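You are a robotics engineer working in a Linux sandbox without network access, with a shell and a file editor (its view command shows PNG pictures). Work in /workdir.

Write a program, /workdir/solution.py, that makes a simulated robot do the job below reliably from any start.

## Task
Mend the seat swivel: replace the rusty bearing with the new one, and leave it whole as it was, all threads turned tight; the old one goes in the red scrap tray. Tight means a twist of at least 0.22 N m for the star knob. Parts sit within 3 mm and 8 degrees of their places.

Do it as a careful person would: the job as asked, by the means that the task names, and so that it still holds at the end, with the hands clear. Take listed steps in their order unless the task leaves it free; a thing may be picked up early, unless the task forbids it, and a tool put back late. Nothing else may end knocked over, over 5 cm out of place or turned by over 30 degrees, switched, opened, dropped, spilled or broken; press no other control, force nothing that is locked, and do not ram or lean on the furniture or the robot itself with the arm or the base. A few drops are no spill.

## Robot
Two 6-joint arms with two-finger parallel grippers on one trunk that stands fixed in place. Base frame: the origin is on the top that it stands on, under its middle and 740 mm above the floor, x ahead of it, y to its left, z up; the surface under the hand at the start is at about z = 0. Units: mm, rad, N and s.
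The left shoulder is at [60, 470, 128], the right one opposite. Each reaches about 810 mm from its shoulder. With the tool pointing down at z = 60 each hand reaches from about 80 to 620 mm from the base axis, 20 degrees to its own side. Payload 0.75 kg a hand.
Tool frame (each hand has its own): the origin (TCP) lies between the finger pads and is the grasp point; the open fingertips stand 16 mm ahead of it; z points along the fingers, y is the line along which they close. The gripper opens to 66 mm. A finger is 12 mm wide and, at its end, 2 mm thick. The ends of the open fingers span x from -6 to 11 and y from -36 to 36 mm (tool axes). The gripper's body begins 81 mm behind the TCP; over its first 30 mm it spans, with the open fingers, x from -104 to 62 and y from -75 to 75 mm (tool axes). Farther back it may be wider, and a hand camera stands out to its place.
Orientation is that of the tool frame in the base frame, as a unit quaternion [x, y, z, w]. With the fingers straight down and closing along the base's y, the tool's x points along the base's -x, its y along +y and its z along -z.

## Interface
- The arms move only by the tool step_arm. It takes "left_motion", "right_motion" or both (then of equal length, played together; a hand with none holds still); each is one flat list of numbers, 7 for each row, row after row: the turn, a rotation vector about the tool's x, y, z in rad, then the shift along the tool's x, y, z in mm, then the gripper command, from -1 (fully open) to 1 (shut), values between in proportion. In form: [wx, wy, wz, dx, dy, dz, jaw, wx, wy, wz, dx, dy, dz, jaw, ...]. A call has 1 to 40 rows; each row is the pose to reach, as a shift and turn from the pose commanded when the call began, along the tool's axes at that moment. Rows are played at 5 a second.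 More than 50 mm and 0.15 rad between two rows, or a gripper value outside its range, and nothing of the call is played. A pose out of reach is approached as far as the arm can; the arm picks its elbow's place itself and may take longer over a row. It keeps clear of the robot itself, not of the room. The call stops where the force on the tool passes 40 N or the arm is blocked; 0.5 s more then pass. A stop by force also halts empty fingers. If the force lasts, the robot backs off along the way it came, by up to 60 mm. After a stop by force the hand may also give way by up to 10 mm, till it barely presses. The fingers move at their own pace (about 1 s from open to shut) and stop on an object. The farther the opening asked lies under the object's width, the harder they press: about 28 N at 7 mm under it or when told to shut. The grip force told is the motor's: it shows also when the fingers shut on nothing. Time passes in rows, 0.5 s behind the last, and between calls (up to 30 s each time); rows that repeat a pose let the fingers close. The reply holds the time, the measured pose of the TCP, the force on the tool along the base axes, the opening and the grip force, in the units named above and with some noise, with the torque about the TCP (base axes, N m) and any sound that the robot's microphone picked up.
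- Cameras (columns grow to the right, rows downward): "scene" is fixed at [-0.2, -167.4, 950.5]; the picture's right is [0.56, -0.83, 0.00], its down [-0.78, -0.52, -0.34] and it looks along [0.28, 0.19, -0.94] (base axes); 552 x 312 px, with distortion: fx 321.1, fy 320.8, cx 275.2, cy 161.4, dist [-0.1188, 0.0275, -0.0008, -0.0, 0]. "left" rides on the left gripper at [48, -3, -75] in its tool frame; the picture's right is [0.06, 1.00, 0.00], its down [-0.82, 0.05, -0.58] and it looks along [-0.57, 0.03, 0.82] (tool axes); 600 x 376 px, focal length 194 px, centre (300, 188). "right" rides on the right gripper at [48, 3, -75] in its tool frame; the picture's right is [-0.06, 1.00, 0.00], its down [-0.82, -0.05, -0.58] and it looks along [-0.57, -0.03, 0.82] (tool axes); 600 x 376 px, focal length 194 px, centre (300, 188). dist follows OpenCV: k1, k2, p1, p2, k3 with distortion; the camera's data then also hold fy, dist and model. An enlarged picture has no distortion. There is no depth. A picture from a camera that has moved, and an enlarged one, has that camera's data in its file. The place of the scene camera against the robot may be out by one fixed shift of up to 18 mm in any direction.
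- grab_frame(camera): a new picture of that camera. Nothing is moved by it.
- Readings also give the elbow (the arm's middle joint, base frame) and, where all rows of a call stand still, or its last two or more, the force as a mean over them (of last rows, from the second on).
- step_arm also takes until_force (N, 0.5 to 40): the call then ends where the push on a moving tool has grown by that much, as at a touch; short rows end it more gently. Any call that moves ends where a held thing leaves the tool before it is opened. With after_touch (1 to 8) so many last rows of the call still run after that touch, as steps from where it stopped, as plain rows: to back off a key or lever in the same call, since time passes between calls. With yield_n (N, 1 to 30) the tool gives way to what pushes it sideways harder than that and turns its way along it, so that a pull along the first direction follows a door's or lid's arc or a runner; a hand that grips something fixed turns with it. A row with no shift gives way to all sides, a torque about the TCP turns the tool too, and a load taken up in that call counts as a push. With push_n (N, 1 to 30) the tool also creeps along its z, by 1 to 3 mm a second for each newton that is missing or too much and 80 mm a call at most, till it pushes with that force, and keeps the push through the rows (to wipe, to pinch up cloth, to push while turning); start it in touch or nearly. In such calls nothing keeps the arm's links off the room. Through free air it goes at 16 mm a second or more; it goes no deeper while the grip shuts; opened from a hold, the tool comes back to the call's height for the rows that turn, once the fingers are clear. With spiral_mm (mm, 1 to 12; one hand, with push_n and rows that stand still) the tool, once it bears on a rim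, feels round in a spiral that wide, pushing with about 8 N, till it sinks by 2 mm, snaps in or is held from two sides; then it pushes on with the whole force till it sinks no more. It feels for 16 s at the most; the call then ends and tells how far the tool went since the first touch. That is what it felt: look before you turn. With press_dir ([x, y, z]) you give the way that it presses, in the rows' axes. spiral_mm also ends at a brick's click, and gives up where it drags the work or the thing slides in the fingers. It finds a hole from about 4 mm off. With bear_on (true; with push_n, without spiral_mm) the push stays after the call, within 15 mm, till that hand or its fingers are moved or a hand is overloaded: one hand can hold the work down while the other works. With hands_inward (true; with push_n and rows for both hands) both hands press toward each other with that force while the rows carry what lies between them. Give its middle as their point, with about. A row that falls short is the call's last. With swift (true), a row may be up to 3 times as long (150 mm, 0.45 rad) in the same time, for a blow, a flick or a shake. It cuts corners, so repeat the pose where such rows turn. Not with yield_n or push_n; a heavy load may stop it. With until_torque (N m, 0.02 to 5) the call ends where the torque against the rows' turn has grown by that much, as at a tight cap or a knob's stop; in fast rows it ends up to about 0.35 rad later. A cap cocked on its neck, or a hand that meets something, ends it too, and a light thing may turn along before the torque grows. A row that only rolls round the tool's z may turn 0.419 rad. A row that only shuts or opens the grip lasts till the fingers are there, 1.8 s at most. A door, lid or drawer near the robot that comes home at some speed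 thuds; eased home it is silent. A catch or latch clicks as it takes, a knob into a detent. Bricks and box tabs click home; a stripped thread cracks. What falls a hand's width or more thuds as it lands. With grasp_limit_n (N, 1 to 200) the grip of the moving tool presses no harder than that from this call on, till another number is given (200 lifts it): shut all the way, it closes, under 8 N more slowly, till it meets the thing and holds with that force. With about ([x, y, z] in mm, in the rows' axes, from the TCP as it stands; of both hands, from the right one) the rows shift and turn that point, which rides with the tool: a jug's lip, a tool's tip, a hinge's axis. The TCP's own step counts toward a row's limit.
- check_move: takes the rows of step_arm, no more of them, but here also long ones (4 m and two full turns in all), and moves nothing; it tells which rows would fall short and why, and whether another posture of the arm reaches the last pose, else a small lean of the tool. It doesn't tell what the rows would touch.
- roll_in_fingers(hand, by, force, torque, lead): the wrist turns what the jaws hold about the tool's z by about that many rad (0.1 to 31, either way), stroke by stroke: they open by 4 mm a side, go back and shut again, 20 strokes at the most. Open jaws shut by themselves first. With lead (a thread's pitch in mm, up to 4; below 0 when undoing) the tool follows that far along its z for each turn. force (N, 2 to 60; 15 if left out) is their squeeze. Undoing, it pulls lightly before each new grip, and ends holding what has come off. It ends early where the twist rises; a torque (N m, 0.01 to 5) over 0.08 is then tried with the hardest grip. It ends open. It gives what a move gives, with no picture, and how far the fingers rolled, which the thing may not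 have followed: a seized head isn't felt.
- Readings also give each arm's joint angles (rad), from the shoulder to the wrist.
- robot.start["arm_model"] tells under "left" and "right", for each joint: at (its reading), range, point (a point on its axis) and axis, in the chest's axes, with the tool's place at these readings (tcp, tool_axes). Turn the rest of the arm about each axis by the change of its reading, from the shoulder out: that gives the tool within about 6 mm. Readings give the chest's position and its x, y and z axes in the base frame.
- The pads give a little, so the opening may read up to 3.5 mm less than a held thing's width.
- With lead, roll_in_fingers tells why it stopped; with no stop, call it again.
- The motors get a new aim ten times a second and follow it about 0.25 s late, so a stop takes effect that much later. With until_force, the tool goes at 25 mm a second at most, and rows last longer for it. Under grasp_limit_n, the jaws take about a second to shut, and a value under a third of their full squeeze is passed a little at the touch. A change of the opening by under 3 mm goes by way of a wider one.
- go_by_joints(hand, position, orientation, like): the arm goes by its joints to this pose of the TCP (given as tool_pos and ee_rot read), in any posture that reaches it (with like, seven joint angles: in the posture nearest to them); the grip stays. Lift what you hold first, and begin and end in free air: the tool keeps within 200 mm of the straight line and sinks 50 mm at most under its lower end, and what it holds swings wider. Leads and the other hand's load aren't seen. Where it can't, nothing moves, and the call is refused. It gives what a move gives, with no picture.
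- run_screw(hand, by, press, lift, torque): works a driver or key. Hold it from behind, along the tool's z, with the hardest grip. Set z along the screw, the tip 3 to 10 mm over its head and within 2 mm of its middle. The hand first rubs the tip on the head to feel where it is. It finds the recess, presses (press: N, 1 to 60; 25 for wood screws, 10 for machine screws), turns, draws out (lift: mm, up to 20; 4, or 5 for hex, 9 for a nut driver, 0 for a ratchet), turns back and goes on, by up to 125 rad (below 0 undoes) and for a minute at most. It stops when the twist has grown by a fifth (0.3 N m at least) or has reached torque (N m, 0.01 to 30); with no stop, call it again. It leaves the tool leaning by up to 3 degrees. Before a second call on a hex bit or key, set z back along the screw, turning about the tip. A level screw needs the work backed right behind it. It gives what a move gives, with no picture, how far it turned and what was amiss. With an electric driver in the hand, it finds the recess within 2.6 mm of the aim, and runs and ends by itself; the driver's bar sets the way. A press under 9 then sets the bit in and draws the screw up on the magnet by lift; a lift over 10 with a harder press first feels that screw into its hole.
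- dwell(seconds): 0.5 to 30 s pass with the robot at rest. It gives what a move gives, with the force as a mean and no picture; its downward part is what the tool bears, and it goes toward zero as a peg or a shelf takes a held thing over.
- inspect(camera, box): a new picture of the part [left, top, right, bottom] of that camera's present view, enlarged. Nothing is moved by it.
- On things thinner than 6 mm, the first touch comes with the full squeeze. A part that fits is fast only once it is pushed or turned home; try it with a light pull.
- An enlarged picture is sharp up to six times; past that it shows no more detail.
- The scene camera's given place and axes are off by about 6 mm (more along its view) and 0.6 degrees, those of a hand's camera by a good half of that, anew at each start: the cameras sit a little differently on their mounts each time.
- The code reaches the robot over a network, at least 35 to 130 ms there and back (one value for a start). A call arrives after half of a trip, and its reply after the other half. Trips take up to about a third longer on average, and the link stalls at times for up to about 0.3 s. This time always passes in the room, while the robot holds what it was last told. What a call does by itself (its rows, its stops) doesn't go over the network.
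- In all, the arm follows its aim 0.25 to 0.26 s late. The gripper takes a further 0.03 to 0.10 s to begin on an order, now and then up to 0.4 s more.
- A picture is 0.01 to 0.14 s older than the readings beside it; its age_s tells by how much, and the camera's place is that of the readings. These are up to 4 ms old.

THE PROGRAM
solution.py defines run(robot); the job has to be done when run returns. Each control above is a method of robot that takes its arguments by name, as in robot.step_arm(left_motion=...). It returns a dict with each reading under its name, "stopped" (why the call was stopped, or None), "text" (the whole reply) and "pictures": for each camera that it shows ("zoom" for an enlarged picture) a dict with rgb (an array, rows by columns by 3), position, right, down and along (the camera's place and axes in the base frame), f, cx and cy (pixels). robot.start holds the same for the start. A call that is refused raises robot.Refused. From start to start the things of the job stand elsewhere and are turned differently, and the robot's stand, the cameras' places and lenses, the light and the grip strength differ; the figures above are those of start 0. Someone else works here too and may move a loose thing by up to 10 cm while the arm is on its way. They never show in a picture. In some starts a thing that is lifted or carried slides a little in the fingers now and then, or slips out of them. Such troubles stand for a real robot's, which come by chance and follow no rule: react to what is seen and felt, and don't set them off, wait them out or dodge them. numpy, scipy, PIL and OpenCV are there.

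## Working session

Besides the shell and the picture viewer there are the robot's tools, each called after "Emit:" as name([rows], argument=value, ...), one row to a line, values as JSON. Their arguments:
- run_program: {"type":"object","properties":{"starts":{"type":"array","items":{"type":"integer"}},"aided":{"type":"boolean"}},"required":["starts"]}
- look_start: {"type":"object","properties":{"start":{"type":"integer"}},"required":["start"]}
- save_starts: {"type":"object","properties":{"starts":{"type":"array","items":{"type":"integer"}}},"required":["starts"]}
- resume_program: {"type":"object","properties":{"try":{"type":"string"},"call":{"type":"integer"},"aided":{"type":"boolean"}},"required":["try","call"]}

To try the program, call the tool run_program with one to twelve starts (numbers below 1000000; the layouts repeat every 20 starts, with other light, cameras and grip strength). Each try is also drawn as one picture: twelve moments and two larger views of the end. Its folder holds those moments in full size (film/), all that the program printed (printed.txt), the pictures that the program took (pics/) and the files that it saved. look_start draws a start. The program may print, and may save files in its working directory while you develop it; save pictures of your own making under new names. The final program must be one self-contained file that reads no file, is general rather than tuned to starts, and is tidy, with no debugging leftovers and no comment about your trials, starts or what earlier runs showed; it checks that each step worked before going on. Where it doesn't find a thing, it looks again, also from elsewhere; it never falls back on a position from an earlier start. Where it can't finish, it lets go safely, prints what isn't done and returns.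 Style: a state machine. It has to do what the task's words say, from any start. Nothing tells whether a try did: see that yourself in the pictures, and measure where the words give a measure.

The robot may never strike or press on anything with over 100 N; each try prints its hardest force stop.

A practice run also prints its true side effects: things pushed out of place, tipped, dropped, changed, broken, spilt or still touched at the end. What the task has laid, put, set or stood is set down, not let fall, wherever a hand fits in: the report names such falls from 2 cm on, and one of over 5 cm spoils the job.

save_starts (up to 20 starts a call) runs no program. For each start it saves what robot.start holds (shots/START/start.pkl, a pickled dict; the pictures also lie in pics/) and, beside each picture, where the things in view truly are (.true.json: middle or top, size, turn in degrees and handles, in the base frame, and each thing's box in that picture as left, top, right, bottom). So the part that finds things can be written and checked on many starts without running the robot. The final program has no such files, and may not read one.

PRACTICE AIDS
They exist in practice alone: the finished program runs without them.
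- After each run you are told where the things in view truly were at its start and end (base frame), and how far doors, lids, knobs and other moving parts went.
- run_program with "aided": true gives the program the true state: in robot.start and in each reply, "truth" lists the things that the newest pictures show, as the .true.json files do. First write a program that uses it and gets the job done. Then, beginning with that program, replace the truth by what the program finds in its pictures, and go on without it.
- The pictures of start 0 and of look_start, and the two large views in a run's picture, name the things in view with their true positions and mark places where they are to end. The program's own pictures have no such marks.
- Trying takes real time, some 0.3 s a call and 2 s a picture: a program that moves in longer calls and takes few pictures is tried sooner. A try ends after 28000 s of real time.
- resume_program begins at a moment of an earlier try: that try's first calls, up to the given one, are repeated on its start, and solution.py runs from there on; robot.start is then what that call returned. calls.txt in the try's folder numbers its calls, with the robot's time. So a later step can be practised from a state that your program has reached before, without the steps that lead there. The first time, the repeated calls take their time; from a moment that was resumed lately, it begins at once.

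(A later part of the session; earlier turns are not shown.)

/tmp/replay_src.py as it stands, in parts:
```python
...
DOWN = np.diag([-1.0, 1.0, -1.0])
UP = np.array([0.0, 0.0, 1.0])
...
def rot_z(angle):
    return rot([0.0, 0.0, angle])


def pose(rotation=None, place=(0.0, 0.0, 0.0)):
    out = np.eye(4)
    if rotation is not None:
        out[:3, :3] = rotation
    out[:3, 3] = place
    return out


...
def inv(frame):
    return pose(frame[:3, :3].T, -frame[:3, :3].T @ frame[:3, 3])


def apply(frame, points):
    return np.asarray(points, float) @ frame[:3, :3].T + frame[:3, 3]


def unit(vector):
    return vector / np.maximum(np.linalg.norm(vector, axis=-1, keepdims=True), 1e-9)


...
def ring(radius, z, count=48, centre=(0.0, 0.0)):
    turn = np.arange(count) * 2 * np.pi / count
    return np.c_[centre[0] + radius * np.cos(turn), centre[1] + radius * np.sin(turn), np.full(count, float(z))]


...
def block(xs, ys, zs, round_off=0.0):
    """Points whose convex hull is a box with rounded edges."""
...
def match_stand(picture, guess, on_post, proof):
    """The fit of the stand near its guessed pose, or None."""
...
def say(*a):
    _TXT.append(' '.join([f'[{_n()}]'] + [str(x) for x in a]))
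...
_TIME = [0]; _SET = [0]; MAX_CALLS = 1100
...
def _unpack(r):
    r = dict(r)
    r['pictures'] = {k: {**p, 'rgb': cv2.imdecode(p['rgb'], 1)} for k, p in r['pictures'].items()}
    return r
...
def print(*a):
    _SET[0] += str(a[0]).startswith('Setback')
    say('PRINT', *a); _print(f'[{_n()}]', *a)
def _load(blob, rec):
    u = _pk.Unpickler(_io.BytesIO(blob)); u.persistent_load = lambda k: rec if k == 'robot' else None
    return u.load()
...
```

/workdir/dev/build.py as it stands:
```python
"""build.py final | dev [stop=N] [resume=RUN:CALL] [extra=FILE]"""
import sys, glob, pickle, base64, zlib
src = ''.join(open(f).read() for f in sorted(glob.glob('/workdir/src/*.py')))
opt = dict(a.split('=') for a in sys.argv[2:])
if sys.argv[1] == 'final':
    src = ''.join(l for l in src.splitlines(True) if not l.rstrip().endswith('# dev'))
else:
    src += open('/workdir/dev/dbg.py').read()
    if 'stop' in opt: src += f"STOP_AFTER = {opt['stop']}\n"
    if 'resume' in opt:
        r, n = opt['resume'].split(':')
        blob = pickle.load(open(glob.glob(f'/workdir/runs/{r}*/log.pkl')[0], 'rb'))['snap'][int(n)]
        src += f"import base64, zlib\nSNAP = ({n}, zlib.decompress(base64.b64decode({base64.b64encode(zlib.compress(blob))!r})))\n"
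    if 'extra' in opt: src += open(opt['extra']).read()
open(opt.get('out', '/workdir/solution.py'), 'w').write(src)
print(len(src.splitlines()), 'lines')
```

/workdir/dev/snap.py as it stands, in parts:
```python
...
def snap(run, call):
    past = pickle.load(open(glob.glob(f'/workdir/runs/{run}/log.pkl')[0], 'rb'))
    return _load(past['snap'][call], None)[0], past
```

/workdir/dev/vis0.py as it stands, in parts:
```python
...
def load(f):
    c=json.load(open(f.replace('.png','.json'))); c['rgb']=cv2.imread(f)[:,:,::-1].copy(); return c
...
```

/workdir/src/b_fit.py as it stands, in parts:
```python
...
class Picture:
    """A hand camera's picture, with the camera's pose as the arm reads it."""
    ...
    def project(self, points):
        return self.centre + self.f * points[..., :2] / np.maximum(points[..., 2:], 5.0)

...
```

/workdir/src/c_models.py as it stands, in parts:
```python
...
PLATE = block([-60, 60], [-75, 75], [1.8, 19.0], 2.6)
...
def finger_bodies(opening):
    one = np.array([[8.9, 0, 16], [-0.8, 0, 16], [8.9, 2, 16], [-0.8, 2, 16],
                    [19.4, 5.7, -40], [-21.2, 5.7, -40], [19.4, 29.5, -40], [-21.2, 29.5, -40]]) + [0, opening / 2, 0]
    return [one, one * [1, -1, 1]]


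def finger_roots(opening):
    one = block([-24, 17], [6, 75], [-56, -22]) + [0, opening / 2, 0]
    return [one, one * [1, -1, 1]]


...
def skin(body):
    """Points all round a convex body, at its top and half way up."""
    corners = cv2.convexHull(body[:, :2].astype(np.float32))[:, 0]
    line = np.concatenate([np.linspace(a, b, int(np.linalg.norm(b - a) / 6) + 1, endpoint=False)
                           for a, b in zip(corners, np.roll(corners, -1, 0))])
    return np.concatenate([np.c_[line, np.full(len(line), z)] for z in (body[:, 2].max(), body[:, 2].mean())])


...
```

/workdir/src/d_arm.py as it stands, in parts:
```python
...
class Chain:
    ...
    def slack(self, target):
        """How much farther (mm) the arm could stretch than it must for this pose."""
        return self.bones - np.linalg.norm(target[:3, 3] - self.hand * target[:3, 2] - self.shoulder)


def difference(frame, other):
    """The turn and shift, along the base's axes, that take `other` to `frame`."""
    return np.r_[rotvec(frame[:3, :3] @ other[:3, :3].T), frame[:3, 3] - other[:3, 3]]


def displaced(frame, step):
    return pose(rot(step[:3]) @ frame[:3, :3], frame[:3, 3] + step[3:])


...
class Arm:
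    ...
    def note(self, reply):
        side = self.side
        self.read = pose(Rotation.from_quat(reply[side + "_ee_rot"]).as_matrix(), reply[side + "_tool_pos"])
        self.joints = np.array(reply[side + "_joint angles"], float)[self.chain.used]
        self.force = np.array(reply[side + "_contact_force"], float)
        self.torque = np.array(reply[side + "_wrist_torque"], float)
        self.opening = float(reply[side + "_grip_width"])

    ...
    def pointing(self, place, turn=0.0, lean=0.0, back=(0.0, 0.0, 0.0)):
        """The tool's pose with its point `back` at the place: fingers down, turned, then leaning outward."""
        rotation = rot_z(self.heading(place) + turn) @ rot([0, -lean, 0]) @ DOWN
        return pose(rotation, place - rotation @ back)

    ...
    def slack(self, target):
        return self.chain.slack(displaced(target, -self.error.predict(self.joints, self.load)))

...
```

View /workdir/v/m.png

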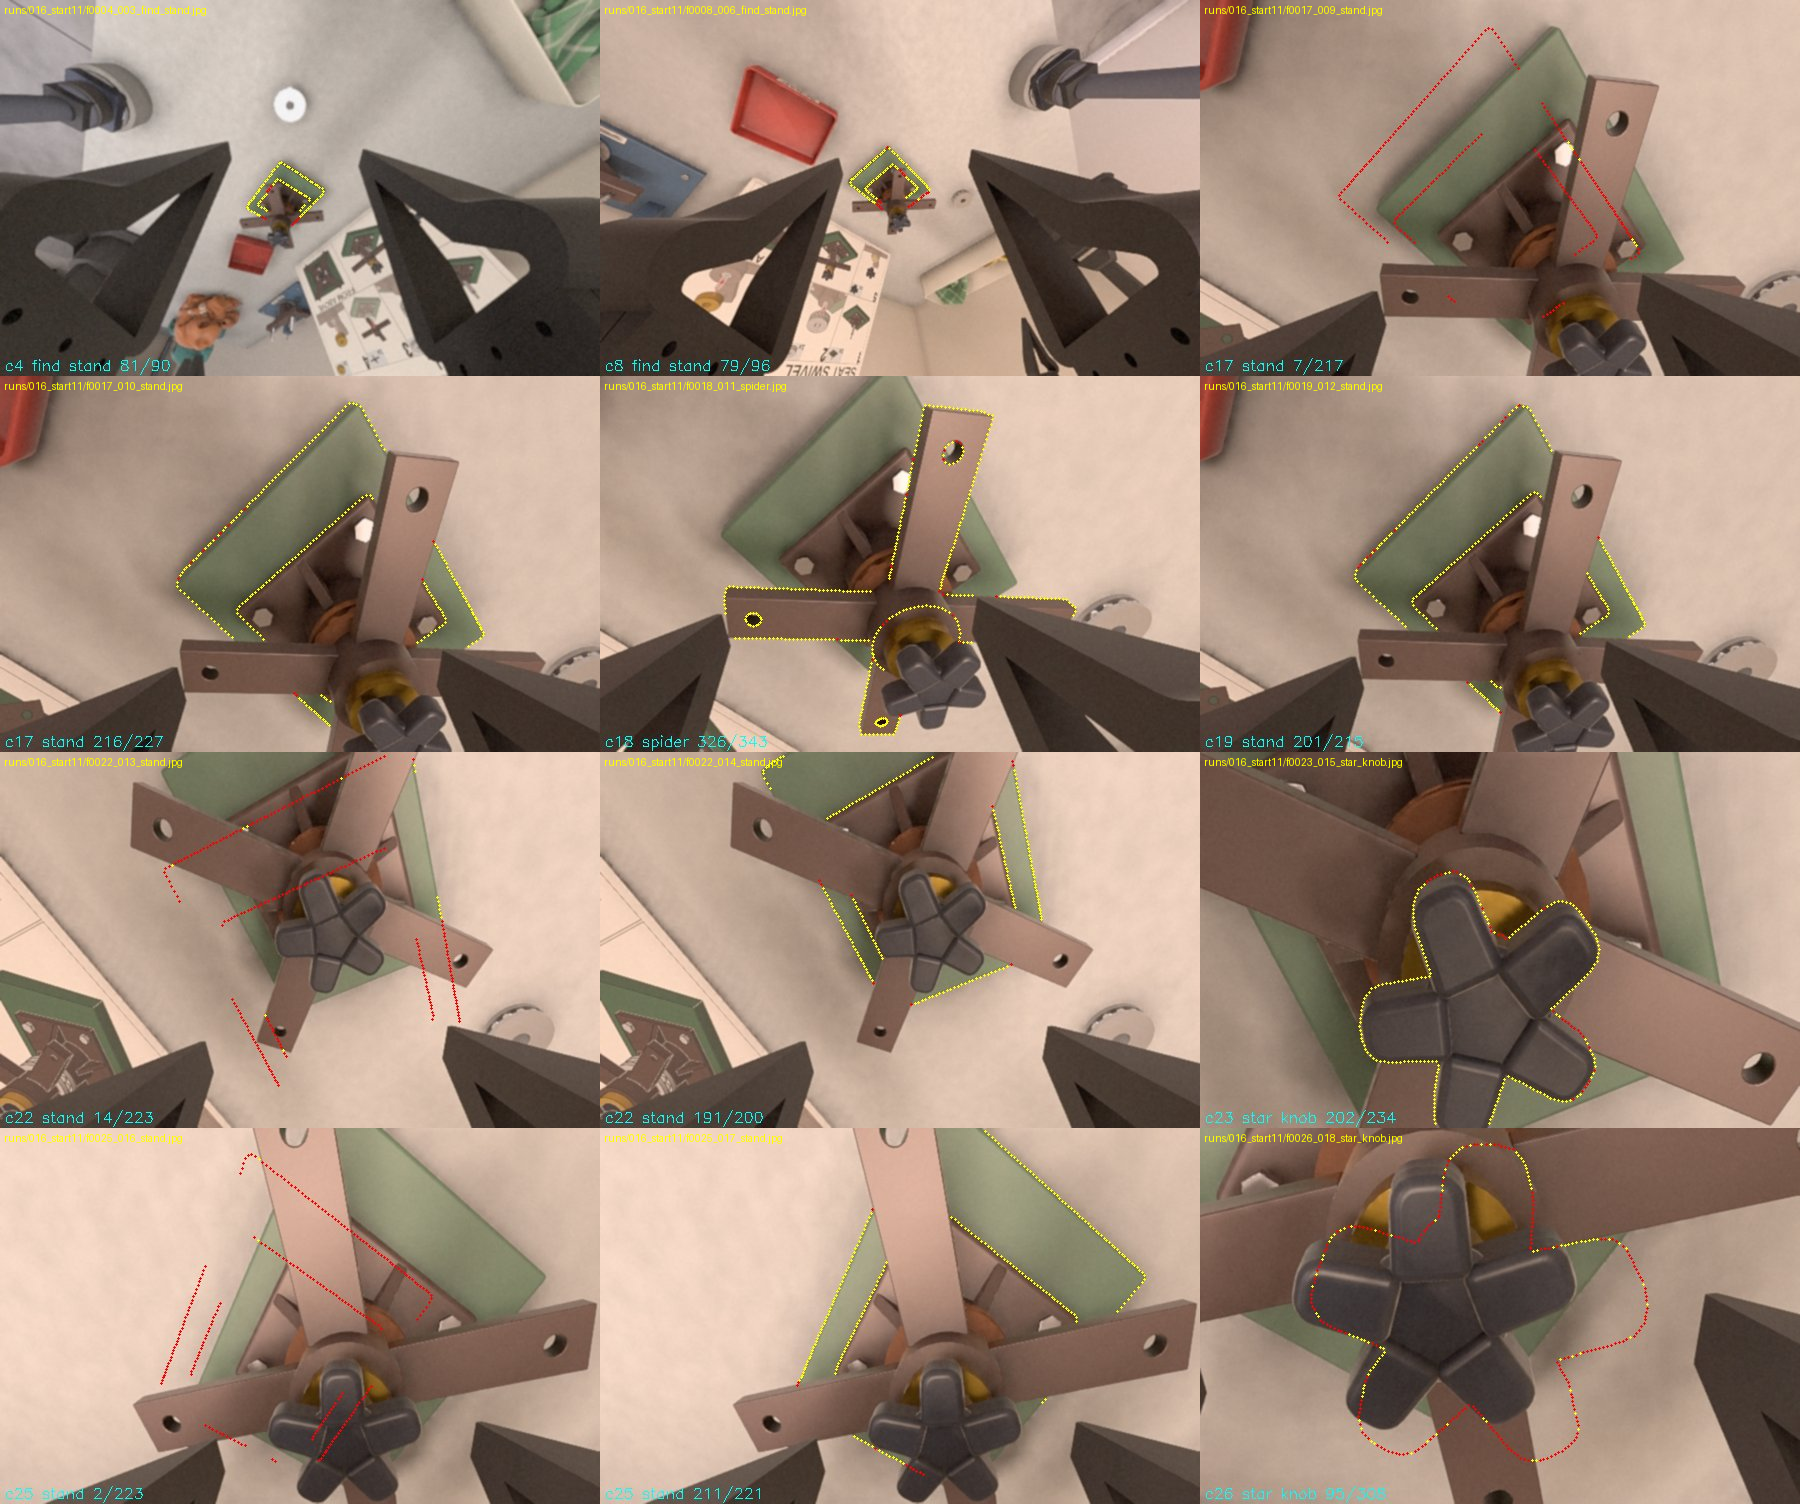

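```bash
cd /workdir && cat dev/snap.py; cat > /tmp/t1.py <<'E'
exec(open('dev/snap.py').read())
job = snap('016_start11', 32) if False else None
import pickle,glob
past = pickle.load(open('runs/016_start11/log.pkl','rb'))
print(sorted(past['snap'])[:12])
job,name = _load(past['snap'][sorted(past['snap'])[7]], None)
for a in job.arms:
    print(a.side, a.mount[:3,3])
    for e,n,s in zip(a.error.errors, a.error.noises, a.error.sightings):
        print(np.degrees(e[:3]), e[3:], 'sd', np.degrees(np.sqrt(np.diag(n))[:3]), np.sqrt(np.diag(n))[3:], s[2][:3]*120, s[3])
for k in range(12,28):
    nm,kw,r = past['log'][k]
    print(k+1, nm, r['time'], r['right_tool_pos'], r['right_joint angles'], r['right_contact_force'], [p.get('age_s') for p in r['pictures'].values()])
E
python /tmp/t1.py
```

```text
import sys, glob, pickle, os
src = ''.join(open(f).read() for f in sorted(glob.glob('/workdir/src/*.py'))) + open('/workdir/dev/dbg.py').read()
open('/tmp/replay_src.py', 'w').write(src)
exec(compile(src, '/tmp/replay_src.py', 'exec'))
_OUT[0] = '/workdir/v/replay'; os.makedirs(_OUT[0], exist_ok=True)
def snap(run, call):
    past = pickle.load(open(glob.glob(f'/workdir/runs/{run}/log.pkl')[0], 'rb'))
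    return _load(past['snap'][call], None)[0], past
[0] [0, 8, 19, 23, 26, 27, 88, 157, 163, 166, 170, 173]
[0] left [ 46.92  -0.84 -74.75]
[0] [-0.77  1.86 -0.31] [ 7.07 -6.88 14.44] sd [1.74 2.06 1.05] [12.03  8.53 11.1 ] [250.86 196.8  289.23] 0.0
[0] right [ 51.19   0.68 -73.36]
[0] [3.44 5.69 0.47] [-5.11  6.83 35.67] sd [2.17 2.19 1.11] [13.19 12.2  10.49] [ 252.82 -199.42  288.88] 0.0
[0] [ 8.27  6.4  -0.01] [ 10.91 -12.83   7.25] sd [0.13 0.19 0.06] [0.53 0.32 0.22] [359.1  -70.8  157.12] 1260.19776991897
[0] [8.47 6.49 0.03] [ 11.52 -12.74   7.19] sd [0.14 0.2  0.07] [0.57 0.35 0.24] [359.1  -70.8  157.12] 1260.19776991897
[0] [14.27  3.74  2.96] [19.64  0.73 47.96] sd [0.18 0.29 0.08] [0.96 0.58 0.18] [359.06  -9.46 150.29] 1725.9532141154148
[0] [7.35 7.51 2.13] [  8.8  -16.67   1.57] sd [0.13 0.22 0.06] [0.56 0.33 0.19] [359.27  -8.6  150.1 ] 2648.970177783441
[0] [9.3  5.67 1.55] [ -5.85 -38.8   -9.28] sd [0.34 0.23 0.07] [0.6  0.88 0.49] [346.26 -26.45 161.64] 2648.970177783441
[0] [7.26 8.   1.23] [  8.75 -16.34   1.8 ] sd [0.13 0.14 0.07] [0.35 0.33 0.21] [335.53 -34.69 154.65] 3670.662414093325
[0] 13 step_arm 11.1 [252.2, -199.4, 289.0] [0.955, -0.07, 0.0, 1.449, -0.002, 1.768, 0.0] [3.9, 6.1, 3.8] []
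[0] 14 step_arm 12.1 [252.1, -199.4, 289.0] [0.955, -0.07, 0.0, 1.449, -0.002, 1.768, 0.0] [4.0, 5.0, 3.4] []
[0] 15 step_arm 14.7 [358.0, -73.1, 158.1] [0.958, 0.442, 0.0, 1.187, -0.079, 1.442, -0.017] [-4.7, -6.5, -1.2] []
[0] 16 step_arm 15.6 [359.2, -71.2, 157.4] [0.96, 0.449, 0.0, 1.178, -0.082, 1.44, -0.024] [-4.9, -8.8, -1.9] []Traceback (most recent call last):
  File "/tmp/t1.py", line 13, in <module>
    print(k+1, nm, r['time'], r['right_tool_pos'], r['right_joint angles'], r['right_contact_force'], [p.get('age_s') for p in r['pictures'].values()])
                   ~^^^^^^^^
KeyError: 'time'
```

```bash
cd /workdir && cat > /tmp/t1.py <<'E'
exec(open('dev/snap.py').read())
import pickle,glob
past = pickle.load(open('runs/016_start11/log.pkl','rb'))
for k in range(14,32):
    nm,kw,r = past['log'][k]
    if nm=='step_arm':
        print(k+1, nm, r['time'], r['right_tool_pos'], r['right_joint angles'], r['right_contact_force'], r['right_elbow'], 'L', r['left_tool_pos'], len(kw.get('right_motion',[]))//7)
    else:
        p=list(r['pictures'].values())[0]
        print(k+1, nm, kw, {a:b for a,b in p.items() if a!='rgb'}, [x for x in r if x!='pictures'])
E
python /tmp/t1.py; sed -n 15,32p runs/016_start11/calls.txt
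```

```text
[0] 15 step_arm 14.7 [358.0, -73.1, 158.1] [0.958, 0.442, 0.0, 1.187, -0.079, 1.442, -0.017] [-4.7, -6.5, -1.2] [165.1, -321.0, 373.8] L [219.1, 316.2, 232.5] 10
[0] 16 step_arm 15.6 [359.2, -71.2, 157.4] [0.96, 0.449, 0.0, 1.178, -0.082, 1.44, -0.024] [-4.9, -8.8, -1.9] [165.1, -319.9, 373.0] L [219.1, 316.2, 232.5] 2
[0] 17 inspect {'camera': 'right', 'box': [151, 13, 449, 200]} {'position': array([ 322.3, -110. ,  227.3]), 'right': array([-0.8 ,  0.6 , -0.08]), 'down': array([0.42, 0.65, 0.63]), 'along': array([ 0.43,  0.47, -0.77]), 'f': 390.9, 'cx': 300.0, 'cy': 351.9, 'age_s': 0.038} ['stopped', 'text', '2.01 times; it has an f, cx and cy of its own']
[0] 18 inspect {'camera': 'right', 'box': [176, 35, 486, 229]} {'position': array([ 322.4, -109.9,  227.3]), 'right': array([-0.8 ,  0.6 , -0.08]), 'down': array([0.42, 0.65, 0.63]), 'along': array([ 0.43,  0.47, -0.77]), 'f': 376.3, 'cx': 240.0, 'cy': 296.4, 'age_s': 0.032} ['stopped', 'text', '1.94 times; it has an f, cx and cy of its own']
[0] 19 inspect {'camera': 'right', 'box': [157, 10, 473, 208]} {'position': array([ 322.5, -109.6,  227.4]), 'right': array([-0.8 ,  0.6 , -0.08]), 'down': array([0.42, 0.65, 0.64]), 'along': array([ 0.43,  0.48, -0.77]), 'f': 369.1, 'cx': 271.5, 'cy': 338.0, 'age_s': 0.036} ['stopped', 'text', '1.90 times; it has an f, cx and cy of its own']
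[0] 20 step_arm 19.8 [357.9, -12.2, 161.2] [1.047, 0.902, 0.0, 0.361, -0.159, 1.939, -0.216] [-2.2, -2.9, -0.8] [196.0, -234.0, 266.9] L [218.9, 316.3, 232.5] 5
[0] 21 step_arm 20.6 [358.7, -9.7, 149.7] [1.049, 0.972, 0.0, 0.262, -0.164, 1.986, -0.234] [4.3, 7.8, -2.0] [200.1, -226.0, 247.9] L [218.9, 316.3, 232.5] 2
[0] 22 inspect {'camera': 'right', 'box': [127, 0, 454, 205]} {'position': array([332.5, -41.4, 227.7]), 'right': array([-0.91,  0.39, -0.14]), 'down': array([0.28, 0.83, 0.49]), 'along': array([ 0.3 ,  0.4 , -0.86]), 'f': 356.6, 'cx': 317.4, 'cy': 344.8, 'age_s': 0.041} ['stopped', 'text', '1.83 times; it has an f, cx and cy of its own']
[0] 23 inspect {'camera': 'right', 'box': [236, 35, 388, 130]} {'position': array([332.9, -41.6, 231.8]), 'right': array([-0.91,  0.39, -0.14]), 'down': array([0.27, 0.82, 0.5 ]), 'along': array([ 0.31,  0.42, -0.85]), 'f': 767.4, 'cx': 252.6, 'cy': 604.4, 'age_s': 0.052} ['stopped', 'text', '3.95 times; it has an f, cx and cy of its own']
[0] 24 step_arm 23.4 [359.6, -8.9, 149.8] [1.051, 0.977, 0.0, 0.253, -0.169, 1.986, 1.932] [3.8, 6.6, -2.1] [199.9, -224.9, 245.9] L [219.1, 316.6, 232.4] 6
[0] 25 inspect {'camera': 'right', 'box': [129, 0, 434, 191]} {'position': array([327. ,  42.8, 214. ]), 'right': array([0.85, 0.53, 0.  ]), 'down': array([ 0.38, -0.6 ,  0.71]), 'along': array([ 0.38, -0.6 , -0.71]), 'f': 382.5, 'cx': 336.4, 'cy': 369.8, 'age_s': 0.033} ['stopped', 'text', '1.97 times; it has an f, cx and cy of its own']
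[0] 26 inspect {'camera': 'right', 'box': [242, 107, 395, 203]} {'position': array([327.1,  42.7, 215.2]), 'right': array([0.85, 0.53, 0.  ]), 'down': array([ 0.38, -0.6 ,  0.71]), 'along': array([ 0.38, -0.6 , -0.71]), 'f': 761.5, 'cx': 227.5, 'cy': 317.2, 'age_s': 0.021} ['stopped', 'text', '3.92 times; it has an f, cx and cy of its own']
[0] 27 step_arm 25.2 [359.4, -9.3, 160.0] [1.051, 0.948, 0.0, 0.276, -0.169, 1.972, 1.939] [-1.4, -2.3, -2.9] [197.9, -228.0, 255.0] L [219.1, 316.6, 232.4] 3
[0] 28 step_arm 26.9 [358.7, -9.4, 165.9] [1.052, 0.944, 0.0, 0.26, -0.169, 1.983, 0.002] [-2.1, -2.9, -0.4] [197.9, -228.9, 256.1] L [219.1, 316.7, 232.4] 5
[0] 29 step_arm 28.0 [345.9, -27.1, 168.1] [1.068, 0.618, 0.0, 0.866, -0.188, 1.634, 0.079] [-5.2, -10.8, -4.6] [166.9, -275.0, 337.9] L [219.0, 316.7, 232.4] 2
[0] 30 step_arm 29.0 [346.4, -26.6, 162.3] [1.068, 0.639, 0.0, 0.85, -0.188, 1.648, 0.073] [-7.0, -12.7, -3.8] [169.0, -270.9, 333.0] L [219.0, 316.7, 232.4] 2
[0] 31 inspect {'camera': 'right', 'box': [150, 17, 445, 202]} {'position': array([304.8, -57.7, 233.4]), 'right': array([-0.78,  0.6 , -0.18]), 'down': array([0.4 , 0.7 , 0.59]), 'along': array([ 0.48,  0.39, -0.79]), 'f': 395.1, 'cx': 305.1, 'cy': 347.5, 'age_s': 0.034} ['stopped', 'text', '2.03 times; it has an f, cx and cy of its own']
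[0] 32 inspect {'camera': 'right', 'box': [251, 166, 371, 241]} {'position': array([304.8, -57.7, 233.5]), 'right': array([-0.78,  0.6 , -0.18]), 'down': array([0.4 , 0.7 , 0.59]), 'along': array([ 0.48,  0.39, -0.79]), 'f': 972.1, 'cx': 245.0, 'cy': 110.5, 'age_s': 0.028} ['stopped', 'text', '5.00 times; it has an f, cx and cy of its own']
15 14.7 s step_arm
16 15.6 s step_arm
17 15.7 s inspect
18 15.9 s inspect
19 18.2 s inspect
20 19.8 s step_arm
21 20.6 s step_arm
22 20.6 s inspect
23 20.9 s inspect
24 23.4 s step_arm
25 23.4 s inspect
26 23.8 s inspect
27 25.2 s step_arm
28 26.9 s step_arm
29 28.0 s step_arm
30 29.0 s step_arm
31 29.0 s inspect
32 29.2 s inspect
```

View /workdir/runs/016_start11/film.png

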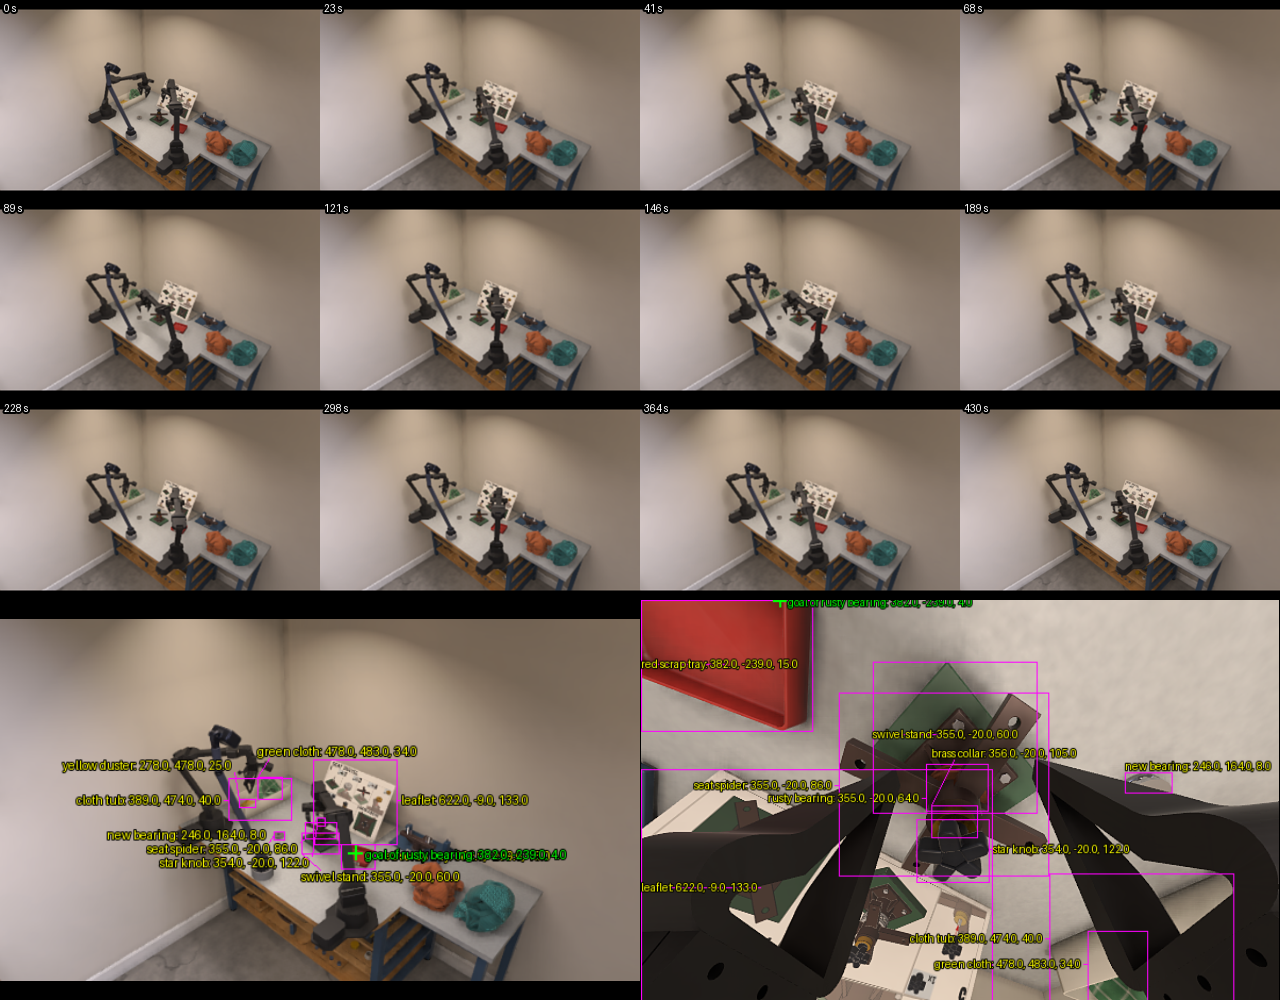

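```bash
cd /workdir && cat > /tmp/t1.py <<'E'
exec(open('dev/snap.py').read())
import pickle,glob
past = pickle.load(open('runs/016_start11/log.pkl','rb'))
job,name = _load(past['snap'][sorted(past['snap'])[7]], None)
a=job.arms[1]
E=a.error.errors
def pic(k): return Picture(list(_unpack(past['log'][k-1][2])['pictures'].values())[0])
def read(k):
    r=past['log'][k-1][2]; return pose(Rotation.from_quat(r['right_ee_rot']).as_matrix(), r['right_tool_pos'])
true_stand=np.array([349,-11,0.]); 
S=pose(rot_z(np.radians(2.08)),(367.48,-24.27,0))
T=S@inv(pose(None,true_stand))
ims=[]
for k,kr,errs in ((19,16,[2]),(22,21,[2,3]),(25,24,[4]),(31,30,[2,5])):
    p=pic(k); im=p.rgb.astype(np.uint8)[:,:,::-1].copy()
    for e,c in zip(errs,((0,0,255),(0,255,255))):
        cam=displaced(read(kr),E[e])@a.mount
        for pts in (ring(26,16)+[246,164,0], ring(20,133)+true_stand, skin(PLATE)+true_stand, skin(block([-55,55],[-65,65],[0,30])@rot_z(np.radians(16)).T)+[382,-239,0]):
            for q in p.project(apply(inv(cam)@T,pts)): cv2.circle(im,tuple(int(v) for v in q),1,c,-1)
    ims.append(im)
    print(k, 'cam read vs', difference(p.read, read(kr)@pose(Rotation.from_matrix((inv(read(kr))@p.read)[:3,:3]).as_matrix(),(48,3,-75))), (inv(read(kr))@p.read)[:3,3])
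cv2.imwrite('v/m.png',np.vstack([np.hstack(ims[:2]),np.hstack(ims[2:])]))
for k in (20,21): print(past['log'][k-1][2]['text'], np.reshape(past['log'][k-1][1]['right_motion'],(-1,7)))
E
python /tmp/t1.py
```

```text
[0] 19 cam read vs [ 0.   -0.    0.    0.07  1.31 -0.77] [ 46.92   3.72 -74.2 ]
[0] 22 cam read vs [-0.    0.    0.   -0.15  1.01 -0.68] [ 47.04   3.57 -74.5 ]
[0] 25 cam read vs [ 0.    0.   -0.   -0.17  0.66 -1.23] [ 48.84   3.26 -73.9 ]
[0] 31 cam read vs [-0.   -0.   -0.   -0.06  0.69 -1.02] [ 47.48   3.61 -74.06]
[0] time: 19.8
left_tool_pos: [218.9, 316.3, 232.5]
left_ee_rot: [0.38, 0.925, 0.012, -0.002]
left_contact_force: [0.4, -0.9, 0.0]
left_wrist_torque: [-0.16, -0.05, -0.02]
left_grip_width: 65.9
left_gripper_force: 0.1
left_joint angles: [0.787, -0.447, 0.0, 1.991, -0.021, 1.611, 0.007]
left_elbow: [6.1, 524.1, 423.8]
right_tool_pos: [357.9, -12.2, 161.2]
right_ee_rot: [-0.567, 0.82, -0.08, 0.003]
right_contact_force: [-2.2, -2.9, -0.8]
right_wrist_torque: [-0.09, 0.17, -0.03]
right_grip_width: 65.9
right_gripper_force: 0.1
right_joint angles: [1.047, 0.902, 0.0, 0.361, -0.159, 1.939, -0.216]
right_elbow: [196.0, -234.0, 266.9]
right hand out of reach, approached as far as the arm can: row 4 (row 4: the arm is stretched; short by 6.0 mm and 0.017 rad)
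right joints allow a turn about the tool's z of: [3.142, -2.793]
chest position: [-0.1, 0.2, 128.1]
chest axes: [[1.0, 0.0, 0.0], [0.0, 1.0, 0.0], [0.0, 0.0, 1.0]] [[  0.01   0.02  -0.04  -8.78   5.76  -1.31  -1.  ]
 [  0.03   0.07  -0.12 -26.35  17.28  -3.93  -1.  ]
 [  0.05   0.11  -0.2  -43.91  28.81  -6.55  -1.  ]
 [  0.06   0.13  -0.25 -52.7   34.57  -7.86  -1.  ]
 [  0.06   0.13  -0.25 -52.7   34.57  -7.86  -1.  ]]
[0] time: 20.6
left_tool_pos: [218.9, 316.3, 232.5]
left_ee_rot: [0.38, 0.925, 0.012, -0.002]
left_contact_force: [0.8, -1.3, 0.4]
left_wrist_torque: [-0.15, -0.07, -0.04]
left_grip_width: 65.9
left_gripper_force: 0.1
left_joint angles: [0.787, -0.447, 0.0, 1.991, -0.021, 1.613, 0.007]
left_elbow: [6.1, 524.1, 423.8]
right_tool_pos: [358.7, -9.7, 149.7]
right_ee_rot: [-0.572, 0.816, -0.086, -0.006]
right_contact_force: [4.3, 7.8, -2.0]
right_wrist_torque: [-0.2, 0.23, -0.02]
right_grip_width: 65.9
right_gripper_force: 0.0
right_joint angles: [1.049, 0.972, 0.0, 0.262, -0.164, 1.986, -0.234]
right_elbow: [200.1, -226.0, 247.9]
right hand out of reach, approached as far as the arm can: row 1 (row 1: the arm is stretched; short by 4.0 mm and 0.017 rad)
right joints allow a turn about the tool's z of: [3.316, -2.793]
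chest position: [-0.1, 0.2, 128.1]
chest axes: [[1.0, 0.0, 0.0], [0.0, 1.0, 0.0], [0.0, 0.0, 1.0]] [[ 0.01 -0.   -0.03 -6.19  1.84 -1.18 -1.  ]
 [ 0.01 -0.   -0.03 -6.19  1.84 -1.18 -1.  ]]
```

View /workdir/v/m.png

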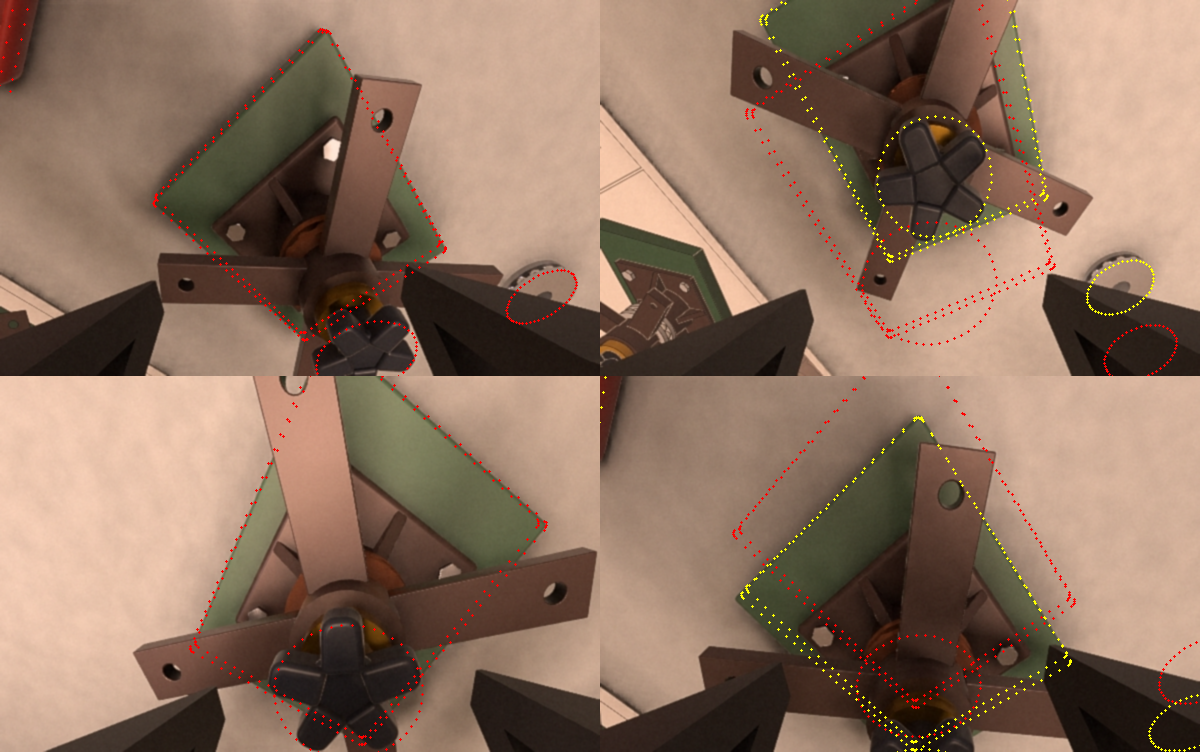

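```bash
cd /workdir && cat > /tmp/t2.py <<'E'
exec(open('dev/snap.py').read())
import pickle,glob,re,builtins
for f in sorted(glob.glob('runs/01[126]_start*/log.pkl')):
    past = pickle.load(open(f,'rb'))
    txt=open(f.replace('log.pkl','say.txt')).read().split('\n')
    ks=sorted(past['snap'])
    job,_=_load(past['snap'][ks[min(12,len(ks)-1)]],None)
    S=job.stand[:3,3]
    sl=[a.slack(pose(DOWN,S+123*UP)) if False else a.chain.slack(displaced(pose(DOWN,S+123*UP),-a.error.errors[-1])) for a in job.arms]
    side=job.arm.side
    j3=[(r[side+'_joint angles'][3]) for nm,kw,r in past['log'][:140] if nm=='step_arm']
    inn=[np.linalg.norm([float(x) for x in re.findall(r'\[([^\]]*)\]',l)[2].split()]) for l in txt if ' sight ' in l]
    oor=sum('out of reach' in l for l in txt)
    builtins.print(f[5:-8], side, 'stand',S[:2].round(0),'slack L,R',np.round(sl),'errL',np.degrees(job.arms[0].error.errors[-1][:2]).round(1),'errR',np.degrees(job.arms[1].error.errors[-1][:2]).round(1),'minJ3',min(j3),'inn',np.round(inn[3:6],1),'max later',np.round(max(inn[6:] or [0]),1),'oor',oor)
a=job.arms[1]; builtins.print(a.chain.bones,a.chain.hand,a.chain.limits, a.chain.points)
E
python /tmp/t2.py
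```

```text
011_start1 right stand [339.  -5.] slack L,R [33. 28.] errL [0.4 1.4] errR [1.4 0.7] minJ3 0.555 inn [2.7 1.4 0.1] max later 10.5 oor 0
011_start10 left stand [346.  52.] slack L,R [ 50. -26.] errL [ 0.5 -2.3] errR [0.6 1.8] minJ3 0.89 inn [3.  2.4 0.8] max later 16.4 oor 0
011_start11 right stand [360. -18.] slack L,R [32. 43.] errL [1.3 2.8] errR [3.8 4.1] minJ3 1.033 inn [] max later 0 oor 0
011_start13 left stand [344.  34.] slack L,R [54. -1.] errL [ 1.7 -1.1] errR [0.4 0.4] minJ3 0.908 inn [2.9 1.3 0.6] max later 10.9 oor 0
011_start17 right stand [348. -10.] slack L,R [20. 32.] errL [0.9 3.7] errR [-2.  -1.1] minJ3 0.581 inn [1.6 1.1 0.9] max later 12.9 oor 0
011_start2 right stand [342.  -7.] slack L,R [31. 30.] errL [ 1.2 -0.7] errR [0.3 0.6] minJ3 0.691 inn [4.3 2.7 0.6] max later 2.2 oor 0
011_start3 right stand [345.  -4.] slack L,R [26. 28.] errL [-1.8  0.7] errR [1.  0.7] minJ3 0.632 inn [2.7 2.  0.2] max later 11.6 oor 0
011_start5 right stand [349.  -8.] slack L,R [29. 27.] errL [0.4 2.9] errR [1.4 1.1] minJ3 0.463 inn [1.1 1.1 0.8] max later 14.9 oor 0
011_start6 right stand [344. -18.] slack L,R [19. 25.] errL [1.3 2.1] errR [ 0.7 -2.2] minJ3 0.606 inn [5.  3.8 1.7] max later 5.5 oor 0
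011_start7 right stand [345.  -3.] slack L,R [26. 30.] errL [-0.6  2.2] errR [-0.4  1.7] minJ3 0.583 inn [1.5 0.8 0.5] max later 3.0 oor 0
011_start8 left stand [333.  42.] slack L,R [50.  6.] errL [-0.3 -0. ] errR [-4.5 -0.8] minJ3 0.881 inn [3.6 2.5 0.1] max later 9.2 oor 0
011_start9 right stand [348. -12.] slack L,R [25. 28.] errL [-0.   2.5] errR [ 0.4 -1.5] minJ3 0.625 inn [3.2 2.  0.7] max later 1.5 oor 0
012_start12 right stand [346. -19.] slack L,R [14. 25.] errL [0.  1.9] errR [ 1.6 -0.7] minJ3 0.627 inn [1.1 4.5 3.5] max later 14.1 oor 0
012_start14 right stand [345. -18.] slack L,R [14. 28.] errL [-0.4  1.4] errR [-0. -3.] minJ3 0.674 inn [0.6 3.1 3.6] max later 16.1 oor 0
012_start15 right stand [353. -21.] slack L,R [-2. 29.] errL [0.1 1.7] errR [-0.9 -2.5] minJ3 0.604 inn [0.6 1.5 2.1] max later 20.0 oor 0
012_start16 left stand [343.  42.] slack L,R [50.  7.] errL [ 1.2 -4.5] errR [-4.2  0.2] minJ3 0.846 inn [0.7 2.3 1.8] max later 6.0 oor 0
012_start18 right stand [355. -15.] slack L,R [13. 29.] errL [-1.2  2. ] errR [-0.7 -2.9] minJ3 0.648 inn [1.  1.6 2.5] max later 16.1 oor 0
012_start19 left stand [342.  47.] slack L,R [48.  6.] errL [-1.2 -1.2] errR [-3.8 -2.1] minJ3 0.902 inn [0.5 4.6 3.7] max later 13.1 oor 0
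012_start2 right stand [342.  -7.] slack L,R [31. 29.] errL [ 1.1 -0.7] errR [0.1 0.6] minJ3 0.679 inn [0.9 4.1 3.1] max later 12.9 oor 0
012_start21 right stand [341.  -8.] slack L,R [28. 26.] errL [0.2 0.5] errR [1.6 0.3] minJ3 0.595 inn [0.6 2.5 2.5] max later 7.2 oor 0
012_start4 right stand [350. -17.] slack L,R [-5. 31.] errL [1.1 0. ] errR [-0.2  1.7] minJ3 0.532 inn [0.6 1.6 0.7] max later 0.6 oor 0
012_start7 right stand [345.  -2.] slack L,R [26. 30.] errL [-0.5  2.2] errR [-0.6  1.8] minJ3 0.63 inn [1.  2.1 1.4] max later 11.6 oor 0
012_start9 right stand [349. -22.] slack L,R [ 2. 27.] errL [-2.1  2.3] errR [ 0.4 -1.6] minJ3 0.679 inn [0.5 4.5 3.1] max later 2.9 oor 0
016_start11 right stand [367. -24.] slack L,R [ 7. 18.] errL [-0.8  1.9] errR [7.5 8.1] minJ3 0.253 inn [ 0.8 50.6 55.5] max later 35.7 oor 5
016_start12 right stand [346. -19.] slack L,R [14. 25.] errL [0.  1.9] errR [ 1.7 -0.7] minJ3 0.59 inn [0.6 3.1 2.4] max later 14.3 oor 0
016_start20 right stand [332. -14.] slack L,R [14. 32.] errL [ 2.6 -2. ] errR [-2.1 -0.3] minJ3 0.574 inn [1.  1.7 1.1] max later 25.2 oor 0
016_start23 right stand [342.  -9.] slack L,R [28. 28.] errL [-1.4  1.7] errR [0.7 0.7] minJ3 0.593 inn [0.8 1.8 2. ] max later 18.1 oor 0
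016_start25 right stand [350. -13.] slack L,R [ 6. 27.] errL [-2.1  2.7] errR [1.4 1.4] minJ3 0.534 inn [0.6 1.7 1.8] max later 19.4 oor 0
016_start26 right stand [345. -13.] slack L,R [23. 26.] errL [1.6 2.5] errR [ 0.8 -2.2] minJ3 0.49 inn [0.3 1.2 0.9] max later 10.4 oor 0
016_start28 left stand [328.  52.] slack L,R [ 50. -10.] errL [-0.4  0.1] errR [-3.1 -0.1] minJ3 0.895 inn [0.5 4.5 3.3] max later 25.8 oor 0
016_start30 left stand [347.  52.] slack L,R [ 50. -23.] errL [ 0.3 -2.2] errR [0.4 2.1] minJ3 0.866 inn [1.3 2.8 2. ] max later 15.9 oor 0
016_start33 left stand [347.  41.] slack L,R [ 55. -11.] errL [ 2. -1.] errR [1.5 1.3] minJ3 0.873 inn [0.8 1.5 1.3] max later 15.2 oor 0
016_start37 right stand [353. -18.] slack L,R [-1. 30.] errL [-1.1  3.4] errR [-1.6 -1.3] minJ3 0.627 inn [0.7 1.8 1.3] max later 0.8 oor 0
016_start4 right stand [350. -17.] slack L,R [-5. 31.] errL [ 1.1 -0. ] errR [-0.3  1.7] minJ3 0.511 inn [0.5 1.5 1.2] max later 2.5 oor 0
016_start9 right stand [348. -19.] slack L,R [14. 27.] errL [-0.9  2.8] errR [ 0.4 -1.6] minJ3 0.628 inn [0.5 3.6 2.4] max later 15.9 oor 0
605.9229236616724 199.72105547487973 [[-3.05  3.05]
 [-1.82  1.22]
 [ 0.03  3.11]
 [-3.05  3.05]
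 [-1.83  2.2 ]
 [-3.05  3.05]] [[  60.  -470.1   80. ]
 [  60.  -470.1  128. ]
 [ 121.2 -396.9  418.6]
 [ 246.4 -247.1  462.2]
 [ 309.  -172.2  484. ]
 [ 307.9 -173.3  379.2]]
```

```bash
cd /workdir && cat > /tmp/x_trans.py <<'E'
def HOOK(job, name):
    def go():
        arm = job.arm
        out = unit((job.stand[:3, 3] - arm.chain.shoulder) * [1, 1, 0])
        def series(tag, n=7):
            shots = []
            for k in range(n):
                shots.append((arm.robot.grab_frame(camera=arm.side)["pictures"][arm.side], arm.read, arm.joints, _TIME[0], arm.tool))
                arm.note(arm.robot.dwell(seconds=0.5))
            bodies = [apply(inv(job.stand) @ part.frame, body) for part in job.stack for body in part.bodies]
            for data, read, joints, t, tool in shots:
                p = Picture(data); p.white, p.camera = arm.white, tool @ arm.mount
                p.hand = [apply(inv(arm.mount), b) for b in finger_bodies(arm.opening) + finger_roots(arm.opening)]
                fit = match_stand(p, job.stand, bodies, 0.6)
                if fit is None: say('EXP', tag, t, 'none'); continue
                e = difference(job.stand @ inv(fit.frame) @ inv(arm.mount), read)
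                say('EXP', tag, t, read[:3, 3], joints, np.degrees(e[:3]), e[3:])
        def at(back, z): return arm.pointing(job.stand[:3, 3] - back * out + z * UP)
        arm.go(at(60, 190)); series('A0')
        arm.go(at(25, 185)); series('B')
        arm.go(at(8, 178)); series('C')
        arm.go(at(60, 200)); series('A1')
        arm.go(at(8, 178), 5.0); series('Cslow')
        arm.go(at(150, 240)); series('far')
    return go
E
python dev/build.py dev stop=3 resume=016_start11:19 extra=/tmp/x_trans.py
```

```text
1744 lines
```

Emit:
resume_program(try="016_start11", call=19)

```text
start 11: the program ran to its end; ended at 77 s after 90 calls; force stops 0; side effects: none; picture: runs/017_start11/film.png
truly, at the start (base frame, mm): new bearing middle [246.0, 164.0, 8.0], turned -126.0 degrees; seat spider middle [349.0, -11.0, 86.0], turned -90.0 degrees; brass collar middle [349.0, -11.0, 105.0], turned -90.0 degrees; star knob middle [349.0, -12.0, 121.0], turned -90.0 degrees; rusty bearing middle [349.0, -11.0, 64.0], turned -90.0 degrees; scrap top [382.0, -239.0, 4.0], turned -74.0 degrees; swivel stand middle [349.0, -11.0, 60.0], turned -90.0 degrees; red scrap tray middle [382.0, -239.0, 15.0], turned -74.0 degrees; leaflet middle [622.0, -9.0, 133.0], turned -91.0 degrees
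truly, at the end (base frame, mm): new bearing middle [246.0, 164.0, 8.0], turned -126.0 degrees; seat spider middle [349.0, -11.0, 86.0], turned -90.0 degrees; brass collar middle [349.0, -11.0, 105.0], turned -90.0 degrees; star knob middle [349.0, -12.0, 121.0], turned -90.0 degrees; rusty bearing middle [349.0, -11.0, 64.0], turned -90.0 degrees; scrap top [382.0, -239.0, 4.0], turned -74.0 degrees; swivel stand middle [349.0, -11.0, 60.0], turned -90.0 degrees; yellow duster middle [278.0, 478.0, 25.0], its own corners [[383.0, 517.0, 5.0], [330.0, 433.0, 29.0], [223.0, 416.0, 39.0], [223.0, 545.0, 61.0]], 21% lying open; red scrap tray middle [382.0, -239.0, 15.0], turned -74.0 degrees; cloth tub middle [389.0, 474.0, 40.0], turned -90.0 degrees; green cloth middle [478.0, 483.0, 34.0], its own corners [[509.0, 480.0, 5.0], [454.0, 398.0, 7.0], [545.0, 405.0, 53.0], [494.0, 580.0, 62.0]], 26% lying open; leaflet middle [622.0, -9.0, 133.0], turned -91.0 degrees
[109] left to do: ['the rusty bearing is not in the scrap tray', 'the new bearing is not on the post', 'the star knob is not tight']
[109] real 47 cpu 3 sim 77.3 pics 42
```

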